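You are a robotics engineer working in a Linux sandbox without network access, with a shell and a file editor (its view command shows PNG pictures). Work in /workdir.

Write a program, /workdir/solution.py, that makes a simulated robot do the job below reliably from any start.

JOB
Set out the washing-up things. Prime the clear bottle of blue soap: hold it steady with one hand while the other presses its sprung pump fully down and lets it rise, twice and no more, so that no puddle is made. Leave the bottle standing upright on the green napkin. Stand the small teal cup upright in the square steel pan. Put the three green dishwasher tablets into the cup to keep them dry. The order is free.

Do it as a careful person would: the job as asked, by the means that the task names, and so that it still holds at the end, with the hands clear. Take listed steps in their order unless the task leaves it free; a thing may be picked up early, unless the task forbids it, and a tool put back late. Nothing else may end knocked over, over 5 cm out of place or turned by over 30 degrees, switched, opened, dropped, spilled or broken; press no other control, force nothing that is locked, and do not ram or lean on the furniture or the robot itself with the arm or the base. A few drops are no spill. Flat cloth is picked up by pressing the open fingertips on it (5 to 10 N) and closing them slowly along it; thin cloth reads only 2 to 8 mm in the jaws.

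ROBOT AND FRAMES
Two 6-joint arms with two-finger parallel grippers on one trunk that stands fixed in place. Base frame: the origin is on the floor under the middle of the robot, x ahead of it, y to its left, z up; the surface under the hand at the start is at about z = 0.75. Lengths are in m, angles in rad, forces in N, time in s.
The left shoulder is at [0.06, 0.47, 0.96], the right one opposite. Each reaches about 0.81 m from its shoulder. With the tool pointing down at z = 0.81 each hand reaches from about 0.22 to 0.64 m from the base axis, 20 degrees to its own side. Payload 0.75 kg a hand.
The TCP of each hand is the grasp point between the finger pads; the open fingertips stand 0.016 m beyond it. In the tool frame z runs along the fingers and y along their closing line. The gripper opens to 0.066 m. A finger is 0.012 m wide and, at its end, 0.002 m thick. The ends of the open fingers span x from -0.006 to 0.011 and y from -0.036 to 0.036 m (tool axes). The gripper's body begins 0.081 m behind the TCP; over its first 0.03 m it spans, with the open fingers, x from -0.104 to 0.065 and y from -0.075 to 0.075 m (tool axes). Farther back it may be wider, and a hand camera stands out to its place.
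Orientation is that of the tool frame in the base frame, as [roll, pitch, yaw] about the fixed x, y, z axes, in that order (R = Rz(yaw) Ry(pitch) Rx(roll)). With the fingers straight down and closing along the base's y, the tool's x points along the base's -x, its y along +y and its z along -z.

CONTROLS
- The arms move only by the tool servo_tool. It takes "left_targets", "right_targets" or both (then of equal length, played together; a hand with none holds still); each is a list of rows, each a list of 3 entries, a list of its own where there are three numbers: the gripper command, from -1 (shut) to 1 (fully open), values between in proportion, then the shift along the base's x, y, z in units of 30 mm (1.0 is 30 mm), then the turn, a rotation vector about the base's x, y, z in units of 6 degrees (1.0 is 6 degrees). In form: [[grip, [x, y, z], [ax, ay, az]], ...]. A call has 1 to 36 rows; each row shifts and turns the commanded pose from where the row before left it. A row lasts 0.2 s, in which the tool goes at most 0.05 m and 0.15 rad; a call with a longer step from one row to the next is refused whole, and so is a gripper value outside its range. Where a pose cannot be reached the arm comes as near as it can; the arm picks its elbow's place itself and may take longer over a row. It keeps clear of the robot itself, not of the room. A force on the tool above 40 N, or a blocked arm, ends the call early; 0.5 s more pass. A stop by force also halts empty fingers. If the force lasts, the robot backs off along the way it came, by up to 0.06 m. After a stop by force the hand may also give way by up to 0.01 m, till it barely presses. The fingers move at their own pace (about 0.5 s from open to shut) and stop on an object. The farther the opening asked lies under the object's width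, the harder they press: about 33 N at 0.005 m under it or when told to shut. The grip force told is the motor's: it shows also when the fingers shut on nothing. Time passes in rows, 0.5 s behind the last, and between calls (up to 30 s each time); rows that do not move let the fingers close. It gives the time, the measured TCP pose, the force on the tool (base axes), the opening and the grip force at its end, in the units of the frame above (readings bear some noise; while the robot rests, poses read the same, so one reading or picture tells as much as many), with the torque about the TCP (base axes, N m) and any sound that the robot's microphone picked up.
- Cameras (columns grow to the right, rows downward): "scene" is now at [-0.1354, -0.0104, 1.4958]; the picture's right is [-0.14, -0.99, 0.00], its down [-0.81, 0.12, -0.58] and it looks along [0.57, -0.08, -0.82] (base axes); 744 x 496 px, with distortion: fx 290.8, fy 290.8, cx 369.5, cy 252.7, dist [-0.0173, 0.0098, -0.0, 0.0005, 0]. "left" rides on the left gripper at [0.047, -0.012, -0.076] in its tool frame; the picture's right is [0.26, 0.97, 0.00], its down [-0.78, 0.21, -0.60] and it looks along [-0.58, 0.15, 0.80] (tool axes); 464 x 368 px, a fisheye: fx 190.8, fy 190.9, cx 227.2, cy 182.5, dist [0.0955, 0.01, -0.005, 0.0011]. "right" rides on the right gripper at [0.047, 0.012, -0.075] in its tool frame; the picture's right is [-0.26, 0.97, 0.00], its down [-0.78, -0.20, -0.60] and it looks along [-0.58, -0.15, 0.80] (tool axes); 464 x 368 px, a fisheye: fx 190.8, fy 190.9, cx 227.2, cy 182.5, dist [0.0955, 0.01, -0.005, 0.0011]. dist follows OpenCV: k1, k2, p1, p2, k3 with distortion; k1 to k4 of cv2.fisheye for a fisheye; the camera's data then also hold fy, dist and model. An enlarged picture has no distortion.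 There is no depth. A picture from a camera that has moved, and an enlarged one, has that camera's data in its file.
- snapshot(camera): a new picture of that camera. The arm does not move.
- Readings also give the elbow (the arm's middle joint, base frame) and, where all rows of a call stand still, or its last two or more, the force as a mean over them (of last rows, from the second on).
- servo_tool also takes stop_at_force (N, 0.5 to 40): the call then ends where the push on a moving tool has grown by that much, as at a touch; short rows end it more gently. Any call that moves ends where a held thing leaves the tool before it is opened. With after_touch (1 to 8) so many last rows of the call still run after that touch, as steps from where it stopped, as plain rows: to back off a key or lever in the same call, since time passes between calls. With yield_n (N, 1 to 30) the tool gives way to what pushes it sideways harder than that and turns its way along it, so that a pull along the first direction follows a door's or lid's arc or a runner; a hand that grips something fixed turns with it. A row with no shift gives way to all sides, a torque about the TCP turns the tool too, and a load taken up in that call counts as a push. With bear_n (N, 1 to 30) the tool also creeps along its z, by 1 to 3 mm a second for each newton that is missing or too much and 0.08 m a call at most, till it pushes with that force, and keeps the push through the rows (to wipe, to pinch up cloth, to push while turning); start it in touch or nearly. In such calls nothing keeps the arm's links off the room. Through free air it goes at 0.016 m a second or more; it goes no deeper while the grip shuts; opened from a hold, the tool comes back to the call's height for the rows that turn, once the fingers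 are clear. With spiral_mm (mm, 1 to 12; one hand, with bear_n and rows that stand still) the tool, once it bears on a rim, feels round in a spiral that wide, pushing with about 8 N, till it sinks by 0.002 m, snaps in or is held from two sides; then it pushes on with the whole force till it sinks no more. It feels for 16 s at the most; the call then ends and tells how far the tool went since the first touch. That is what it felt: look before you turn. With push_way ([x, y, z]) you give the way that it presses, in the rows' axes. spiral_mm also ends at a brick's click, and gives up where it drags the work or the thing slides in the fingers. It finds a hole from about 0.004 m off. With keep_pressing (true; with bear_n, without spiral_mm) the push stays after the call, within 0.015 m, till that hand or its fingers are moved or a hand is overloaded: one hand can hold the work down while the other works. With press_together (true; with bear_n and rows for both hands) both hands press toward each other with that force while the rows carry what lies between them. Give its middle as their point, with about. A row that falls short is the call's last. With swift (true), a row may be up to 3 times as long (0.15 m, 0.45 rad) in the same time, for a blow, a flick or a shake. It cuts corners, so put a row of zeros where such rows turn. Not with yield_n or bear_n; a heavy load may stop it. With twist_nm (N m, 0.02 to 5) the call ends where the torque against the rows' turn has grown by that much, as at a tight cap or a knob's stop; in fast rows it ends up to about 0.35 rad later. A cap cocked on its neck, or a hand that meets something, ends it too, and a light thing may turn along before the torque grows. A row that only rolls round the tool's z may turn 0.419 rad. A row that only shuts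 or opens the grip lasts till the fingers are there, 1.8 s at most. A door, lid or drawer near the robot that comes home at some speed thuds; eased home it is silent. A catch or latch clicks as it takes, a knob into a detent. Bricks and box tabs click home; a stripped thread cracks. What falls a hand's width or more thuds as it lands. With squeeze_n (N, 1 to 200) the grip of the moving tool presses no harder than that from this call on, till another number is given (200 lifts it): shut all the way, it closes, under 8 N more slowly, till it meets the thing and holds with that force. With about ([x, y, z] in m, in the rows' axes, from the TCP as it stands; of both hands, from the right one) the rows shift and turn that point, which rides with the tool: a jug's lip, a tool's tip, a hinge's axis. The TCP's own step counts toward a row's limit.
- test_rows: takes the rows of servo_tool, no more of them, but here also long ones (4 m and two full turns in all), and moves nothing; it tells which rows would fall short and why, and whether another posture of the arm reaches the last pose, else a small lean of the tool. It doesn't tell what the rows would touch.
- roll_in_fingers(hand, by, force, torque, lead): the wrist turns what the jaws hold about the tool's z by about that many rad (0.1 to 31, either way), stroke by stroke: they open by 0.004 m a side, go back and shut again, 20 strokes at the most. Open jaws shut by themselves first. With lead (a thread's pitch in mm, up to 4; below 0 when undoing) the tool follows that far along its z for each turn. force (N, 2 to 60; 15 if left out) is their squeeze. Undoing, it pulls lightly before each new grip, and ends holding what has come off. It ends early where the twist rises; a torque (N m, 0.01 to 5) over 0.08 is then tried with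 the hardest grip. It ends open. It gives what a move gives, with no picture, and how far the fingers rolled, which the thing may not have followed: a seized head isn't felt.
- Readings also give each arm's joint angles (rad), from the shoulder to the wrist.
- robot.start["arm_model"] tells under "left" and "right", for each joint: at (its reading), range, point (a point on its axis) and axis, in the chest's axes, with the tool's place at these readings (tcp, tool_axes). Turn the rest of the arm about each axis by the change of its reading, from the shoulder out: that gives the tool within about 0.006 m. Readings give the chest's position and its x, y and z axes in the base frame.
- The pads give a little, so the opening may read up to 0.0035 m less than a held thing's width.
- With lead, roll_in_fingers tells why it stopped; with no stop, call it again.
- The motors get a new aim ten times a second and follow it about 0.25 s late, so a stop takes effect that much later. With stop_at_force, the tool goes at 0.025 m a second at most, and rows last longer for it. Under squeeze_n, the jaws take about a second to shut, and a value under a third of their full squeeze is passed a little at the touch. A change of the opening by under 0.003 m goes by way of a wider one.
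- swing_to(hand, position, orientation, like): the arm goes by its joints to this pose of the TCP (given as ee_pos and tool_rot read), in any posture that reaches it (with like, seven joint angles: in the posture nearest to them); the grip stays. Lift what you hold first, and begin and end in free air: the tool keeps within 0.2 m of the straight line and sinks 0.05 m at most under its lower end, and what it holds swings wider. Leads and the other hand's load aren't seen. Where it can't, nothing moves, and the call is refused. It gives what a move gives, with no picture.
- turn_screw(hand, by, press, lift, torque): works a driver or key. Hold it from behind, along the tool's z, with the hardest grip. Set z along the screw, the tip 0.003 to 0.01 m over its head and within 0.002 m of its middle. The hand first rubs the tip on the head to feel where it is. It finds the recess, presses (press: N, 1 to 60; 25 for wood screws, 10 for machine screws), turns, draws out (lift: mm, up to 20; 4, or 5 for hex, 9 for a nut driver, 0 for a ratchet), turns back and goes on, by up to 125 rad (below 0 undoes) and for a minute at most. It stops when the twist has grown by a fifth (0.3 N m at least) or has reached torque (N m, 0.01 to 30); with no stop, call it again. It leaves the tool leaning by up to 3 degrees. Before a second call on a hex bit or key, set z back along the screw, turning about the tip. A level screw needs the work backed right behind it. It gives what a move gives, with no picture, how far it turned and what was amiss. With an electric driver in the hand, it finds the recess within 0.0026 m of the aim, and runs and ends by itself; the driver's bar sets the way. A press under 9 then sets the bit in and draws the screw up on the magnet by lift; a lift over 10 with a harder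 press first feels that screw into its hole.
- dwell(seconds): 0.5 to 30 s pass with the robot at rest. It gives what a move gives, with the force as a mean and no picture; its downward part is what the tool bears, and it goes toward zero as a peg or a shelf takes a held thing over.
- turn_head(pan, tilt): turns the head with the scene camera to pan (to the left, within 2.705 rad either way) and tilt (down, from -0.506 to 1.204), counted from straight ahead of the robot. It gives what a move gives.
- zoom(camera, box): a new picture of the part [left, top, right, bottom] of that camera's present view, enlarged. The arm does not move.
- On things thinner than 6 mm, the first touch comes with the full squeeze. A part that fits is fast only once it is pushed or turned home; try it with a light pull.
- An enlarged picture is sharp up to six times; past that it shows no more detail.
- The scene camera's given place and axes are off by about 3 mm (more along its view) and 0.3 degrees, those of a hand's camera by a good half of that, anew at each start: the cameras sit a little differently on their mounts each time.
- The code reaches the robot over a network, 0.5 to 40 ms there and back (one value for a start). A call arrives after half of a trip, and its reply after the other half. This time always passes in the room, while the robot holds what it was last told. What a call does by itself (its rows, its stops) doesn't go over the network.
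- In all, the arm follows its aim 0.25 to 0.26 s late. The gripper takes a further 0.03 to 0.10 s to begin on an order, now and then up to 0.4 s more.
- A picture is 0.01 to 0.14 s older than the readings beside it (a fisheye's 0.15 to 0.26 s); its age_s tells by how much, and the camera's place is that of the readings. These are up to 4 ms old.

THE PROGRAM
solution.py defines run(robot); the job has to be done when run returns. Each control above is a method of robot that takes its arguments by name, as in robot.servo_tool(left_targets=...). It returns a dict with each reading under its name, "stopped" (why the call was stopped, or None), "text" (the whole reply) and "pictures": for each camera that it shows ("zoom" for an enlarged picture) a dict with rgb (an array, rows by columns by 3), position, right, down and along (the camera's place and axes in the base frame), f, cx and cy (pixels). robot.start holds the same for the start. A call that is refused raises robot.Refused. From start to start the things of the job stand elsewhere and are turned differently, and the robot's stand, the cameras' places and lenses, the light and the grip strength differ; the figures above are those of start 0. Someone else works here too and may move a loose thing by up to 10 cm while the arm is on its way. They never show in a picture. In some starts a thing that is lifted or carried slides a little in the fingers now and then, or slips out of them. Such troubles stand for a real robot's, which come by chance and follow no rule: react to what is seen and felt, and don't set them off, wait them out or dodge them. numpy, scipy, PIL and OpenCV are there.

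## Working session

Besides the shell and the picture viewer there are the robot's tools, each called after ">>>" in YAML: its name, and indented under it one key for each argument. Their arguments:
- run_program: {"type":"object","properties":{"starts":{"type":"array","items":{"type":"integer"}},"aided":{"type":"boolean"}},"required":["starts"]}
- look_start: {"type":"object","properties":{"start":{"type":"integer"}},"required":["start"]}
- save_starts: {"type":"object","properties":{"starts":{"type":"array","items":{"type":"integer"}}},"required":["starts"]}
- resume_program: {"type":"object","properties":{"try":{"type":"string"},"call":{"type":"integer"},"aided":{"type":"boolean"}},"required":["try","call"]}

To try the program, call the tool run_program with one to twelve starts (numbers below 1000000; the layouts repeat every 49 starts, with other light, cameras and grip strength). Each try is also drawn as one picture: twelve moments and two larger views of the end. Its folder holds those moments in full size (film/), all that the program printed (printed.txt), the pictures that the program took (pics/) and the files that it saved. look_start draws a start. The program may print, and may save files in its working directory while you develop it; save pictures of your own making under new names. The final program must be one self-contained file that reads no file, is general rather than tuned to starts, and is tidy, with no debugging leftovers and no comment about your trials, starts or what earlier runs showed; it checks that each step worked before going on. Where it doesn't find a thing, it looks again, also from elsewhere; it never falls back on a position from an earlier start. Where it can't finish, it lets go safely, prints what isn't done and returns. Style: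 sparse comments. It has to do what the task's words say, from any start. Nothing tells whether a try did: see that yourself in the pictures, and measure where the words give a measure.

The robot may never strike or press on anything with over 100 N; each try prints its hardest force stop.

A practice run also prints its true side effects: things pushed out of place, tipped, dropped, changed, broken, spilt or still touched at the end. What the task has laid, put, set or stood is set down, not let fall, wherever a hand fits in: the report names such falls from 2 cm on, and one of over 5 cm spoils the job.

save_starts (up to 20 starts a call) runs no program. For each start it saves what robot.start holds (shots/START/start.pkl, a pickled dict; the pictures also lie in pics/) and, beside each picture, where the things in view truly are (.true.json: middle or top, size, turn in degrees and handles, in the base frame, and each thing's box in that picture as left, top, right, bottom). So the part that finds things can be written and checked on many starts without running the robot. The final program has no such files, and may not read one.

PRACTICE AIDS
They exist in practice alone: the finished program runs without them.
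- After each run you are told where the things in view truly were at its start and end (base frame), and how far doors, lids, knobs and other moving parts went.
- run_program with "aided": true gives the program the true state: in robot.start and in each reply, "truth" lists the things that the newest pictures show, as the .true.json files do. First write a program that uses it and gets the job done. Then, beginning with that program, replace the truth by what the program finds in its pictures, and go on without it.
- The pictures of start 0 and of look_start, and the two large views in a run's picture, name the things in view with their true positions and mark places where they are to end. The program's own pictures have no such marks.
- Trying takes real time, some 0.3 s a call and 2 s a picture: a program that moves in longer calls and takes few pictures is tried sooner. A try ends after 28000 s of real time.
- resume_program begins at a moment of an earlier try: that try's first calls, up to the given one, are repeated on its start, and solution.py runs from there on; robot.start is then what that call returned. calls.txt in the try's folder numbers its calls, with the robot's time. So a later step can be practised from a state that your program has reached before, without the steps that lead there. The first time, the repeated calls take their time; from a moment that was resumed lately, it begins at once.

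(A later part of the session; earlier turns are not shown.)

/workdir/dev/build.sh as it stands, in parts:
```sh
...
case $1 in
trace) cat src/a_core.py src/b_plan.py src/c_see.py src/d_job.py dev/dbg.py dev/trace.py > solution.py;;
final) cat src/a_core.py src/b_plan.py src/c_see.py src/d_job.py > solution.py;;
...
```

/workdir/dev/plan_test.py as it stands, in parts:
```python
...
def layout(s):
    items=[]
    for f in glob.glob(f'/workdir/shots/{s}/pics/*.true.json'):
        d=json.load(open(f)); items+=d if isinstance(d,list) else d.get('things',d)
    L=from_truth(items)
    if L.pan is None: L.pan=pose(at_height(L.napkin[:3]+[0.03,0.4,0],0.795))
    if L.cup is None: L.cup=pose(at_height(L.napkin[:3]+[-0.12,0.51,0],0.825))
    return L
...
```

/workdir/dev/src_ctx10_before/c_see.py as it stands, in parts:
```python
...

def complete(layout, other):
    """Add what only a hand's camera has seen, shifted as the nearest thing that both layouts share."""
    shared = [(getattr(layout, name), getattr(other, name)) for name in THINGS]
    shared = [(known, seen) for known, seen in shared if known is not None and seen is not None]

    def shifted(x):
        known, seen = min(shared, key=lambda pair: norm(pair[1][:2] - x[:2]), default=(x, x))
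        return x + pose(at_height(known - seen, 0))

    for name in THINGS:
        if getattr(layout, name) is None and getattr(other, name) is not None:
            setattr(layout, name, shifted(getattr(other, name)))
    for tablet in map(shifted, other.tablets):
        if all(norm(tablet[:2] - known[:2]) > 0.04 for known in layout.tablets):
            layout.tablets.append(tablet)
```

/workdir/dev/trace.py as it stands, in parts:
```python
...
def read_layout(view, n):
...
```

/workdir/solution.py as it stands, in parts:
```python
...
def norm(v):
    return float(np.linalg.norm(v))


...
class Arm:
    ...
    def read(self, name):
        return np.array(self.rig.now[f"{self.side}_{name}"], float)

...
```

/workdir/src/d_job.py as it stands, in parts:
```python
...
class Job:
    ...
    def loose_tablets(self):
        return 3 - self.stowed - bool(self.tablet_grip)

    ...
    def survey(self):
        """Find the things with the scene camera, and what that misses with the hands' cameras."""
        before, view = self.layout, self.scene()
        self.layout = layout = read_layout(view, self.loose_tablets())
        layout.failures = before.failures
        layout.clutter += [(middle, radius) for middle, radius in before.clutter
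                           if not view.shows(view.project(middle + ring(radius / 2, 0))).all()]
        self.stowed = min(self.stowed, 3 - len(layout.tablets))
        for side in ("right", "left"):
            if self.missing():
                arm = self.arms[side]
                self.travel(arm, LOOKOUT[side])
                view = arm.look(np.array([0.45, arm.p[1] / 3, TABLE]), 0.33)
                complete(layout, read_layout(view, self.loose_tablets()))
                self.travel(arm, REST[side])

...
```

>>> run_program:
  starts: [3134,3135,3136,3137,3138,3139,3140,3141,3142,3143,3144,3145]
  aided: true

```text
start 3134: the program ran to its end; ended at 42 s after 43 calls; force stops 0; side effects: none; picture: runs/096_start3134/film.png
truly, at the start (base frame, m): hand soap bottle middle [0.466, 0.033, 0.828], turned -99.0 degrees; hand soap pump middle [0.462, 0.034, 0.928], slid to -0.0 (shut 0.0, open 0.013); green napkin middle [0.57, -0.21, 0.75], its own corners [[0.697, -0.041, 0.75], [0.4, -0.083, 0.75], [0.442, -0.379, 0.75], [0.739, -0.338, 0.75]], 100% lying open; brush cup middle [0.45, 0.3, 0.788], turned 180.0 degrees; cakepan top [0.6, 0.19, 0.754], turned -180.0 degrees; dishwasher tablet middle [0.447, 0.173, 0.758], turned 115.0 degrees; dishwasher tablet middle [0.325, 0.1, 0.758], turned -71.0 degrees; dishwasher tablet middle [0.353, 0.038, 0.758], turned -108.0 degrees; bunch of keys middle [0.45, -0.23, 0.754], turned -150.0 degrees; cake pan middle [0.6, 0.19, 0.772], turned -180.0 degrees
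truly, at the end (base frame, m): hand soap bottle middle [0.574, -0.21, 0.829], turned -130.0 degrees; hand soap pump middle [0.571, -0.207, 0.929], slid to -0.0 (shut 0.0, open 0.013); green napkin middle [0.57, -0.21, 0.75], its own corners [[0.697, -0.041, 0.75], [0.4, -0.083, 0.75], [0.442, -0.379, 0.75], [0.739, -0.338, 0.75]], 100% lying open; brush cup middle [0.45, 0.3, 0.788], turned 180.0 degrees; cakepan top [0.6, 0.19, 0.754], turned -180.0 degrees; dishwasher tablet middle [0.447, 0.173, 0.758], turned 115.0 degrees; dishwasher tablet middle [0.325, 0.1, 0.758], turned -71.0 degrees; dishwasher tablet middle [0.353, 0.038, 0.758], turned -108.0 degrees; bunch of keys middle [0.45, -0.23, 0.754], turned -150.0 degrees
truly, parts that move: hand soap pump slides from 0 (shut) to 13 (open) mm: -0 at the start, -0 to -0 on the way, -0 at the end
SINK from 10.9 to 0.3 in 6 foot 753 tilt 2 right [ 573. -212.]
UNHOOK calls 1 moved [0. 0. 0.] (0.75, 0)
Done.

start 3135: the program ran to its end; ended at 38 s after 42 calls; force stops 0; side effects: none; picture: runs/096_start3135/film.png
truly, at the start (base frame, m): hand soap bottle middle [0.521, 0.025, 0.828], turned -9.0 degrees; hand soap pump middle [0.52, 0.021, 0.928], slid to -0.0 (shut 0.0, open 0.013); green napkin middle [0.57, -0.21, 0.75], its own corners [[0.697, -0.041, 0.75], [0.4, -0.083, 0.75], [0.442, -0.379, 0.75], [0.739, -0.338, 0.75]], 100% lying open; brush cup middle [0.45, 0.3, 0.788], turned 180.0 degrees; cakepan top [0.6, 0.19, 0.754], turned -180.0 degrees; dishwasher tablet middle [0.418, 0.184, 0.758], turned -114.0 degrees; dishwasher tablet middle [0.394, -0.009, 0.758], turned 116.0 degrees; dishwasher tablet middle [0.347, 0.062, 0.758], turned 99.0 degrees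; bunch of keys middle [0.45, -0.23, 0.754], turned -150.0 degrees; cake pan middle [0.6, 0.19, 0.772], turned -180.0 degrees
truly, at the end (base frame, m): hand soap bottle middle [0.569, -0.215, 0.829], turned -11.0 degrees; hand soap pump middle [0.569, -0.219, 0.929], slid to -0.0 (shut 0.0, open 0.013); green napkin middle [0.57, -0.21, 0.75], its own corners [[0.697, -0.041, 0.75], [0.4, -0.083, 0.75], [0.442, -0.379, 0.75], [0.739, -0.338, 0.75]], 100% lying open; brush cup middle [0.45, 0.3, 0.788], turned 180.0 degrees; cakepan top [0.6, 0.19, 0.754], turned -180.0 degrees; dishwasher tablet middle [0.418, 0.184, 0.758], turned -114.0 degrees; dishwasher tablet middle [0.394, -0.009, 0.758], turned 116.0 degrees; dishwasher tablet middle [0.347, 0.062, 0.758], turned 99.0 degrees; bunch of keys middle [0.45, -0.23, 0.754], turned -150.0 degrees
truly, parts that move: hand soap pump slides from 0 (shut) to 13 (open) mm: -0 at the start, -0 to -0 on the way, -0 at the end
SINK from 9.5 to -0.9 in 5 foot 752 tilt 0 right [ 570. -215.]
UNHOOK calls 1 moved [0. 0. 0.] (0.75, 0)
Done.

start 3136: the program ran to its end; ended at 38 s after 38 calls; force stops 0; side effects: none; picture: runs/096_start3136/film.png
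truly, at the start (base frame, m): hand soap bottle middle [0.389, -0.027, 0.828], turned 178.0 degrees; hand soap pump middle [0.389, -0.023, 0.928], slid to -0.0 (shut 0.0, open 0.013); green napkin middle [0.52, -0.26, 0.75], its own corners [[0.647, -0.091, 0.75], [0.35, -0.133, 0.75], [0.392, -0.429, 0.75], [0.689, -0.388, 0.75]], 100% lying open; brush cup middle [0.4, 0.25, 0.788], turned 180.0 degrees; cakepan top [0.55, 0.14, 0.754], turned -180.0 degrees; dishwasher tablet middle [0.396, 0.129, 0.758], turned -81.0 degrees; dishwasher tablet middle [0.312, 0.131, 0.758], turned -93.0 degrees; dishwasher tablet middle [0.299, 0.016, 0.758], turned -5.0 degrees; bunch of keys middle [0.4, -0.28, 0.754], turned -150.0 degrees; cake pan middle [0.55, 0.14, 0.772], turned -180.0 degrees
truly, at the end (base frame, m): hand soap bottle middle [0.522, -0.255, 0.829], turned 173.0 degrees; hand soap pump middle [0.523, -0.251, 0.929], slid to -0.0 (shut 0.0, open 0.013); green napkin middle [0.52, -0.26, 0.75], its own corners [[0.647, -0.091, 0.75], [0.35, -0.133, 0.75], [0.392, -0.429, 0.75], [0.689, -0.388, 0.75]], 100% lying open; brush cup middle [0.4, 0.25, 0.788], turned 180.0 degrees; cakepan top [0.55, 0.14, 0.754], turned -180.0 degrees; dishwasher tablet middle [0.396, 0.129, 0.758], turned -81.0 degrees; dishwasher tablet middle [0.312, 0.131, 0.758], turned -93.0 degrees; dishwasher tablet middle [0.299, 0.016, 0.758], turned -5.0 degrees; bunch of keys middle [0.4, -0.28, 0.754], turned -150.0 degrees
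truly, parts that move: hand soap pump slides from 0 (shut) to 13 (open) mm: -0 at the start, -0 to 0.1 on the way, -0 at the end
SINK from 5.9 to -0.7 in 3 foot 759 tilt 1 right [ 521. -257.]
UNHOOK calls 1 moved [0. 0. 0.] (0.75, 0)
Done.

start 3137: the program ran to its end; ended at 38 s after 42 calls; force stops 0; side effects: none; picture: runs/096_start3137/film.png
truly, at the start (base frame, m): hand soap bottle middle [0.515, -0.031, 0.828], turned -162.0 degrees; hand soap pump middle [0.514, -0.027, 0.928], slid to -0.0 (shut 0.0, open 0.013); green napkin middle [0.52, -0.26, 0.75], its own corners [[0.647, -0.091, 0.75], [0.35, -0.133, 0.75], [0.392, -0.43, 0.75], [0.689, -0.388, 0.75]], 100% lying open; brush cup middle [0.4, 0.25, 0.788], turned 180.0 degrees; cakepan top [0.55, 0.14, 0.754], turned 180.0 degrees; dishwasher tablet middle [0.285, 0.128, 0.758], turned -102.0 degrees; dishwasher tablet middle [0.314, 0.054, 0.758], turned -68.0 degrees; dishwasher tablet middle [0.399, 0.086, 0.758], turned 147.0 degrees; bunch of keys middle [0.4, -0.28, 0.754], turned -150.0 degrees; cake pan middle [0.55, 0.14, 0.772], turned 180.0 degrees
truly, at the end (base frame, m): hand soap bottle middle [0.52, -0.264, 0.829], turned -171.0 degrees; hand soap pump middle [0.52, -0.26, 0.929], slid to -0.0 (shut 0.0, open 0.013); green napkin middle [0.519, -0.26, 0.75], its own corners [[0.647, -0.091, 0.75], [0.35, -0.133, 0.75], [0.392, -0.429, 0.75], [0.689, -0.388, 0.75]], 100% lying open; brush cup middle [0.4, 0.25, 0.788], turned 180.0 degrees; cakepan top [0.55, 0.14, 0.754], turned 180.0 degrees; dishwasher tablet middle [0.285, 0.128, 0.758], turned -102.0 degrees; dishwasher tablet middle [0.314, 0.054, 0.758], turned -68.0 degrees; dishwasher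 tablet middle [0.399, 0.086, 0.758], turned 147.0 degrees; bunch of keys middle [0.4, -0.28, 0.754], turned -150.0 degrees
truly, parts that move: hand soap pump slides from 0 (shut) to 13 (open) mm: -0 at the start, -0 to 0.2 on the way, -0 at the end
SINK from 9.2 to -0.3 in 5 foot 759 tilt 2 right [ 519. -261.]
UNHOOK calls 1 moved [0. 0. 0.] (0.75, 0)
Done.

start 3138: the program ran to its end; ended at 36 s after 36 calls; force stops 0; side effects: none; picture: runs/096_start3138/film.png
truly, at the start (base frame, m): hand soap bottle middle [0.385, -0.018, 0.828], turned 156.0 degrees; hand soap pump middle [0.387, -0.014, 0.928], slid to -0.0 (shut 0.0, open 0.013); green napkin middle [0.52, -0.26, 0.75], its own corners [[0.647, -0.091, 0.75], [0.35, -0.133, 0.75], [0.392, -0.43, 0.75], [0.689, -0.388, 0.75]], 100% lying open; brush cup middle [0.4, 0.25, 0.788], turned 180.0 degrees; cakepan top [0.55, 0.14, 0.754], turned 180.0 degrees; dishwasher tablet middle [0.26, 0.149, 0.758], turned 43.0 degrees; dishwasher tablet middle [0.283, 0.063, 0.758], turned 88.0 degrees; dishwasher tablet middle [0.416, 0.104, 0.758], turned -82.0 degrees; bunch of keys middle [0.4, -0.28, 0.754], turned -150.0 degrees
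truly, at the end (base frame, m): hand soap bottle middle [0.526, -0.261, 0.829], turned 153.0 degrees; hand soap pump middle [0.528, -0.257, 0.929], slid to -0.0 (shut 0.0, open 0.013); green napkin middle [0.519, -0.26, 0.75], its own corners [[0.647, -0.091, 0.75], [0.35, -0.133, 0.75], [0.392, -0.43, 0.75], [0.689, -0.387, 0.75]], 100% lying open; brush cup middle [0.4, 0.25, 0.788], turned 180.0 degrees; cakepan top [0.55, 0.14, 0.754], turned 180.0 degrees; dishwasher tablet middle [0.26, 0.149, 0.758], turned 43.0 degrees; dishwasher tablet middle [0.283, 0.063, 0.758], turned 88.0 degrees; dishwasher tablet middle [0.416, 0.104, 0.758], turned -82.0 degrees; bunch of keys middle [0.4, -0.281, 0.754], turned -150.0 degrees
truly, parts that move: hand soap pump slides from 0 (shut) to 13 (open) mm: -0 at the start, -0 to 0.2 on the way, -0 at the end
SINK from 5.1 to 0.7 in 2 foot 761 tilt 1 right [ 520. -261.]
UNHOOK calls 1 moved [0. 0. 0.] (0.75, 0)
Done.

start 3139: the program ran to its end; ended at 46 s after 43 calls; force stops 0; side effects: none; picture: runs/096_start3139/film.png
truly, at the start (base frame, m): hand soap bottle middle [0.375, -0.015, 0.828], turned 168.0 degrees; hand soap pump middle [0.376, -0.011, 0.928], slid to -0.0 (shut 0.0, open 0.013); green napkin middle [0.52, -0.26, 0.75], its own corners [[0.647, -0.091, 0.75], [0.35, -0.133, 0.75], [0.392, -0.429, 0.75], [0.689, -0.388, 0.75]], 100% lying open; brush cup middle [0.4, 0.25, 0.788], turned 180.0 degrees; cakepan top [0.55, 0.14, 0.754], turned -180.0 degrees; dishwasher tablet middle [0.289, 0.13, 0.758], turned 31.0 degrees; dishwasher tablet middle [0.294, 0.032, 0.758], turned -157.0 degrees; dishwasher tablet middle [0.502, -0.029, 0.758], turned -138.0 degrees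; bunch of keys middle [0.4, -0.28, 0.754], turned -150.0 degrees; cake pan middle [0.55, 0.14, 0.772], turned -180.0 degrees
truly, at the end (base frame, m): hand soap bottle middle [0.532, -0.256, 0.829], turned 178.0 degrees; hand soap pump middle [0.532, -0.252, 0.929], slid to -0.0 (shut 0.0, open 0.013); green napkin middle [0.52, -0.26, 0.75], its own corners [[0.647, -0.09, 0.75], [0.35, -0.133, 0.75], [0.392, -0.429, 0.75], [0.689, -0.388, 0.75]], 100% lying open; brush cup middle [0.4, 0.25, 0.788], turned 180.0 degrees; cakepan top [0.55, 0.14, 0.754], turned -180.0 degrees; dishwasher tablet middle [0.289, 0.13, 0.758], turned 31.0 degrees; dishwasher tablet middle [0.294, 0.032, 0.758], turned -157.0 degrees; dishwasher tablet middle [0.502, -0.029, 0.758], turned -138.0 degrees; bunch of keys middle [0.4, -0.28, 0.754], turned -150.0 degrees
truly, parts that move: hand soap pump slides from 0 (shut) to 13 (open) mm: -0 at the start, -0 to 0.5 on the way, -0 at the end
SINK from 5.8 to -0.7 in 3 foot 762 tilt 2 right [ 523. -256.]
UNHOOK calls 3 moved [ 7.8 -1.8  0.5] (0.75, 0)
Done.

start 3140: the program ran to its end; ended at 38 s after 40 calls; force stops 0; side effects: none; picture: runs/096_start3140/film.png
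truly, at the start (base frame, m): hand soap bottle middle [0.47, -0.032, 0.828], turned -51.0 degrees; hand soap pump middle [0.467, -0.035, 0.928], slid to -0.0 (shut 0.0, open 0.013); green napkin middle [0.52, -0.26, 0.75], its own corners [[0.647, -0.091, 0.75], [0.35, -0.133, 0.75], [0.392, -0.429, 0.75], [0.689, -0.388, 0.75]], 100% lying open; brush cup middle [0.4, 0.25, 0.788], turned 180.0 degrees; cakepan top [0.55, 0.14, 0.754], turned -180.0 degrees; dishwasher tablet middle [0.415, 0.129, 0.758], turned -77.0 degrees; dishwasher tablet middle [0.248, 0.19, 0.758], turned -55.0 degrees; dishwasher tablet middle [0.354, -0.022, 0.758], turned 134.0 degrees; cake pan middle [0.55, 0.14, 0.772], turned -180.0 degrees; bunch of keys middle [0.4, -0.28, 0.754], turned -150.0 degrees
truly, at the end (base frame, m): hand soap bottle middle [0.519, -0.265, 0.829], turned -47.0 degrees; hand soap pump middle [0.516, -0.268, 0.929], slid to -0.0 (shut 0.0, open 0.013); green napkin middle [0.519, -0.26, 0.75], its own corners [[0.647, -0.091, 0.75], [0.35, -0.133, 0.75], [0.392, -0.429, 0.75], [0.688, -0.388, 0.75]], 100% lying open; brush cup middle [0.4, 0.25, 0.788], turned 180.0 degrees; cakepan top [0.55, 0.14, 0.754], turned -180.0 degrees; dishwasher tablet middle [0.415, 0.129, 0.758], turned -77.0 degrees; dishwasher tablet middle [0.248, 0.19, 0.758], turned -55.0 degrees; dishwasher tablet middle [0.354, -0.022, 0.758], turned 134.0 degrees; bunch of keys middle [0.4, -0.28, 0.754], turned -150.0 degrees
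truly, parts that move: hand soap pump slides from 0 (shut) to 13 (open) mm: -0 at the start, -0 to 0.6 on the way, -0 at the end
SINK from 9.9 to 0.5 in 4 foot 757 tilt 1 right [ 521. -263.]
UNHOOK calls 1 moved [0. 0. 0.] (0.75, 0)
Done.

start 3141: the program ran to its end; ended at 40 s after 41 calls; force stops 0; side effects: none; picture: runs/096_start3141/film.png
truly, at the start (base frame, m): hand soap bottle middle [0.399, 0.015, 0.828], turned -96.0 degrees; hand soap pump middle [0.395, 0.015, 0.928], slid to -0.0 (shut 0.0, open 0.013); green napkin middle [0.52, -0.21, 0.75], its own corners [[0.647, -0.041, 0.75], [0.35, -0.083, 0.75], [0.392, -0.38, 0.75], [0.689, -0.338, 0.75]], 100% lying open; brush cup middle [0.4, 0.3, 0.788], turned 180.0 degrees; cakepan top [0.55, 0.19, 0.754], turned 180.0 degrees; dishwasher tablet middle [0.279, 0.187, 0.758], turned 17.0 degrees; dishwasher tablet middle [0.29, 0.023, 0.758], turned 107.0 degrees; dishwasher tablet middle [0.413, 0.09, 0.758], turned -170.0 degrees; bunch of keys middle [0.4, -0.23, 0.754], turned -150.0 degrees; cake pan middle [0.55, 0.19, 0.772], turned 180.0 degrees
truly, at the end (base frame, m): hand soap bottle middle [0.523, -0.218, 0.829], turned -110.0 degrees; hand soap pump middle [0.52, -0.216, 0.929], slid to -0.0 (shut 0.0, open 0.013); green napkin middle [0.52, -0.21, 0.75], its own corners [[0.647, -0.041, 0.75], [0.35, -0.083, 0.75], [0.392, -0.379, 0.75], [0.689, -0.338, 0.75]], 100% lying open; brush cup middle [0.4, 0.3, 0.788], turned 180.0 degrees; cakepan top [0.55, 0.19, 0.754], turned 180.0 degrees; dishwasher tablet middle [0.279, 0.187, 0.758], turned 17.0 degrees; dishwasher tablet middle [0.29, 0.023, 0.758], turned 107.0 degrees; dishwasher tablet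 middle [0.413, 0.09, 0.758], turned -170.0 degrees; bunch of keys middle [0.4, -0.23, 0.754], turned -150.0 degrees
truly, parts that move: hand soap pump slides from 0 (shut) to 13 (open) mm: -0 at the start, -0 to 0.1 on the way, -0 at the end
SINK from 9.5 to -0.8 in 5 foot 757 tilt 0 right [ 526. -215.]
UNHOOK calls 1 moved [0. 0. 0.] (0.75, 0)
Done.

start 3142: the program ran to its end; ended at 49 s after 44 calls; force stops 0; side effects: none; picture: runs/096_start3142/film.png
truly, at the start (base frame, m): hand soap bottle middle [0.425, 0.062, 0.828], turned 179.0 degrees; hand soap pump middle [0.425, 0.066, 0.928], slid to -0.0 (shut 0.0, open 0.013); green napkin middle [0.57, -0.21, 0.75], its own corners [[0.697, -0.041, 0.75], [0.4, -0.083, 0.75], [0.442, -0.38, 0.75], [0.739, -0.338, 0.75]], 100% lying open; brush cup middle [0.45, 0.3, 0.788], turned 180.0 degrees; cakepan top [0.6, 0.19, 0.754], turned 180.0 degrees; dishwasher tablet middle [0.358, 0.191, 0.758], turned 137.0 degrees; dishwasher tablet middle [0.341, 0.091, 0.758], turned -57.0 degrees; dishwasher tablet middle [0.565, 0.052, 0.758], turned -157.0 degrees; bunch of keys middle [0.45, -0.23, 0.754], turned -150.0 degrees; cake pan middle [0.6, 0.19, 0.772], turned 180.0 degrees
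truly, at the end (base frame, m): hand soap bottle middle [0.557, -0.205, 0.829], turned 164.0 degrees; hand soap pump middle [0.558, -0.201, 0.929], slid to -0.0 (shut 0.0, open 0.013); green napkin middle [0.57, -0.211, 0.75], its own corners [[0.697, -0.043, 0.75], [0.403, -0.085, 0.75], [0.442, -0.379, 0.75], [0.739, -0.336, 0.75]], 100% lying open; brush cup middle [0.45, 0.3, 0.788], turned 180.0 degrees; cakepan top [0.6, 0.19, 0.754], turned 180.0 degrees; dishwasher tablet middle [0.358, 0.191, 0.758], turned 137.0 degrees; dishwasher tablet middle [0.341, 0.091, 0.758], turned -57.0 degrees; dishwasher tablet middle [0.565, 0.052, 0.758], turned -157.0 degrees; bunch of keys middle [0.454, -0.231, 0.754], turned -152.0 degrees
truly, parts that move: hand soap pump slides from 0 (shut) to 13 (open) mm: -0 at the start, -0 to 0.2 on the way, -0 at the end
SINK from 6.2 to 0.9 in 3 foot 759 tilt 0 right [ 569. -209.]
UNHOOK calls 3 moved [-12.3   4.2  -1.3] (0.75, 0)
Done.

start 3143: the program ran to its end; ended at 41 s after 46 calls; force stops 0; side effects: none; picture: runs/096_start3143/film.png
truly, at the start (base frame, m): hand soap bottle middle [0.483, -0.078, 0.828], turned -4.0 degrees; hand soap pump middle [0.483, -0.082, 0.928], slid to -0.0 (shut 0.0, open 0.013); green napkin middle [0.519, -0.31, 0.75], its own corners [[0.647, -0.141, 0.75], [0.35, -0.183, 0.75], [0.392, -0.48, 0.75], [0.689, -0.438, 0.75]], 100% lying open; brush cup middle [0.4, 0.2, 0.788], turned 180.0 degrees; cakepan top [0.55, 0.09, 0.754], turned 180.0 degrees; dishwasher tablet middle [0.305, 0.084, 0.758], turned -133.0 degrees; dishwasher tablet middle [0.415, 0.028, 0.758], turned 96.0 degrees; dishwasher tablet middle [0.365, -0.047, 0.758], turned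 -116.0 degrees; cake pan middle [0.55, 0.09, 0.772], turned 180.0 degrees; bunch of keys middle [0.4, -0.33, 0.754], turned -150.0 degrees
truly, at the end (base frame, m): hand soap bottle middle [0.52, -0.309, 0.829], turned -11.0 degrees; hand soap pump middle [0.519, -0.313, 0.929], slid to -0.0 (shut 0.0, open 0.013); green napkin middle [0.519, -0.31, 0.75], its own corners [[0.647, -0.141, 0.75], [0.35, -0.183, 0.75], [0.392, -0.48, 0.75], [0.689, -0.438, 0.75]], 100% lying open; brush cup middle [0.4, 0.2, 0.788], turned 180.0 degrees; cakepan top [0.55, 0.09, 0.754], turned 180.0 degrees; dishwasher tablet middle [0.305, 0.084, 0.758], turned -133.0 degrees; dishwasher tablet middle [0.415, 0.028, 0.758], turned 96.0 degrees; dishwasher tablet middle [0.365, -0.047, 0.758], turned -116.0 degrees; bunch of keys middle [0.4, -0.33, 0.754], turned -150.0 degrees
truly, parts that move: hand soap pump slides from 0 (shut) to 13 (open) mm: -0 at the start, -0 to -0 on the way, -0 at the end
SINK from 11.2 to -0.7 in 8 foot 758 tilt 2 right [ 523. -311.]
UNHOOK calls 3 moved [-6.4  4.2  0.5] (0.75, 0)
Done.

start 3144: the program ran to its end; ended at 92 s after 75 calls; force stops 1, the hardest at 40 N; side effects: none; picture: runs/096_start3144/film.png
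truly, at the start (base frame, m): hand soap bottle middle [0.487, -0.03, 0.828], turned 36.0 degrees; hand soap pump middle [0.489, -0.033, 0.928], slid to -0.0 (shut 0.0, open 0.013); green napkin middle [0.52, -0.26, 0.75], its own corners [[0.647, -0.091, 0.75], [0.35, -0.133, 0.75], [0.392, -0.429, 0.75], [0.689, -0.388, 0.75]], 100% lying open; brush cup middle [0.4, 0.25, 0.788], turned 180.0 degrees; cakepan top [0.55, 0.14, 0.754], turned -180.0 degrees; dishwasher tablet middle [0.408, 0.12, 0.758], turned 76.0 degrees; dishwasher tablet middle [0.365, 0.03, 0.758], turned 171.0 degrees; dishwasher tablet middle [0.357, -0.02, 0.758], turned 148.0 degrees; bunch of keys middle [0.4, -0.28, 0.754], turned -150.0 degrees
truly, at the end (base frame, m): hand soap bottle middle [0.525, -0.252, 0.829], turned 31.0 degrees; hand soap pump middle [0.527, -0.256, 0.929], slid to -0.0 (shut 0.0, open 0.013); green napkin middle [0.52, -0.26, 0.75], its own corners [[0.647, -0.091, 0.75], [0.35, -0.133, 0.75], [0.392, -0.429, 0.75], [0.689, -0.388, 0.75]], 100% lying open; brush cup middle [0.4, 0.25, 0.788], turned 180.0 degrees; cakepan top [0.55, 0.14, 0.754], turned -180.0 degrees; dishwasher tablet middle [0.408, 0.12, 0.758], turned 76.0 degrees; dishwasher tablet middle [0.365, 0.03, 0.758], turned 171.0 degrees; dishwasher tablet middle [0.357, -0.02, 0.758], turned 148.0 degrees; bunch of keys middle [0.4, -0.28, 0.754], turned -150.0 degrees
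truly, parts that move: hand soap pump slides from 0 (shut) to 13 (open) mm: -0 at the start, -0 to 0.4 on the way, -0 at the end
STOP call 26 stopped in row 9 (left hand): the force on the tool passed its limit a
SINK from -3.1 to -3.1 in 0 foot 757 tilt 1 left [486. -29.]
UNHOOK calls 1 moved [0. 0. 0.] (0.75, 0)
Looking again: the left arm was stopped: stopped in row 9 (left hand): the force on the tool passed its limit at 40 N (the readings are from after the stop); the commanded pose is now the measured one.
SINK from 11.0 to -0.1 in 6 foot 760 tilt 2 right [ 524. -257.]
UNHOOK calls 1 moved [0. 0. 0.] (0.75, 0)
Done.

start 3145: the program ran to its end; ended at 40 s after 44 calls; force stops 0; side effects: none; picture: runs/096_start3145/film.png
truly, at the start (base frame, m): hand soap bottle middle [0.461, -0.039, 0.828], turned -84.0 degrees; hand soap pump middle [0.457, -0.04, 0.928], slid to -0.0 (shut 0.0, open 0.013); green napkin middle [0.57, -0.26, 0.75], its own corners [[0.697, -0.091, 0.75], [0.4, -0.133, 0.75], [0.442, -0.43, 0.75], [0.739, -0.388, 0.75]], 100% lying open; brush cup middle [0.45, 0.25, 0.788], turned 180.0 degrees; cakepan top [0.6, 0.14, 0.754], turned 180.0 degrees; dishwasher tablet middle [0.434, 0.141, 0.758], turned 46.0 degrees; dishwasher tablet middle [0.346, -0.038, 0.758], turned -76.0 degrees; dishwasher tablet middle [0.38, 0.052, 0.758], turned 163.0 degrees; bunch of keys middle [0.45, -0.28, 0.754], turned -150.0 degrees
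truly, at the end (base frame, m): hand soap bottle middle [0.581, -0.254, 0.829], turned -90.0 degrees; hand soap pump middle [0.577, -0.254, 0.929], slid to -0.0 (shut 0.0, open 0.013); green napkin middle [0.569, -0.26, 0.75], its own corners [[0.697, -0.091, 0.75], [0.4, -0.133, 0.75], [0.442, -0.43, 0.75], [0.739, -0.388, 0.75]], 100% lying open; brush cup middle [0.45, 0.25, 0.788], turned 180.0 degrees; cakepan top [0.6, 0.14, 0.754], turned 180.0 degrees; dishwasher tablet middle [0.434, 0.141, 0.758], turned 46.0 degrees; dishwasher tablet middle [0.346, -0.038, 0.758], turned -76.0 degrees; dishwasher tablet middle [0.38, 0.052, 0.758], turned 163.0 degrees; bunch of keys middle [0.45, -0.28, 0.754], turned -150.0 degrees
truly, parts that move: hand soap pump slides from 0 (shut) to 13 (open) mm: -0 at the start, -0 to 0.1 on the way, -0 at the end
SINK from 10.5 to -1.1 in 6 foot 762 tilt 3 right [ 576. -256.]
UNHOOK calls 1 moved [0. 0. 0.] (0.75, 0)
Done.
```

```bash
cd /workdir && python - <<'E'
s=open('src/d_job.py').read()
s=s.replace("""                complete(layout, read_layout(view, self.loose_tablets()))
""","""                complete(layout, view, self.loose_tablets())
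""")
open('src/d_job.py','w').write(s)
s=open('src/c_see.py').read()
s=s.replace('''def complete(layout, other):
    """Add what only a hand's camera has seen, shifted as the nearest thing that both layouts share."""
''','''def complete(layout, view, loose_tablets):
    """Add what is missing from a hand camera's view, shifted as the nearest thing that both layouts share."""
    other = read_layout(view, loose_tablets)
''')
s=s.replace('''        if all(norm(tablet[:2] - known[:2]) > 0.04 for known in layout.tablets):
''','''        if len(layout.tablets) < loose_tablets and all(norm(tablet[:2] - known[:2]) > 0.04 for known in layout.tablets):
''')
open('src/c_see.py','w').write(s)
E
sh dev/build.sh final; awk 'length>120{print FILENAME": "FNR}' solution.py; python -m pyflakes solution.py 2>&1 | head; grep -n "complete" dev/trace.py; cp solution.py dev/final_097.py
```

```text
python3.13: No module named pyflakes
```

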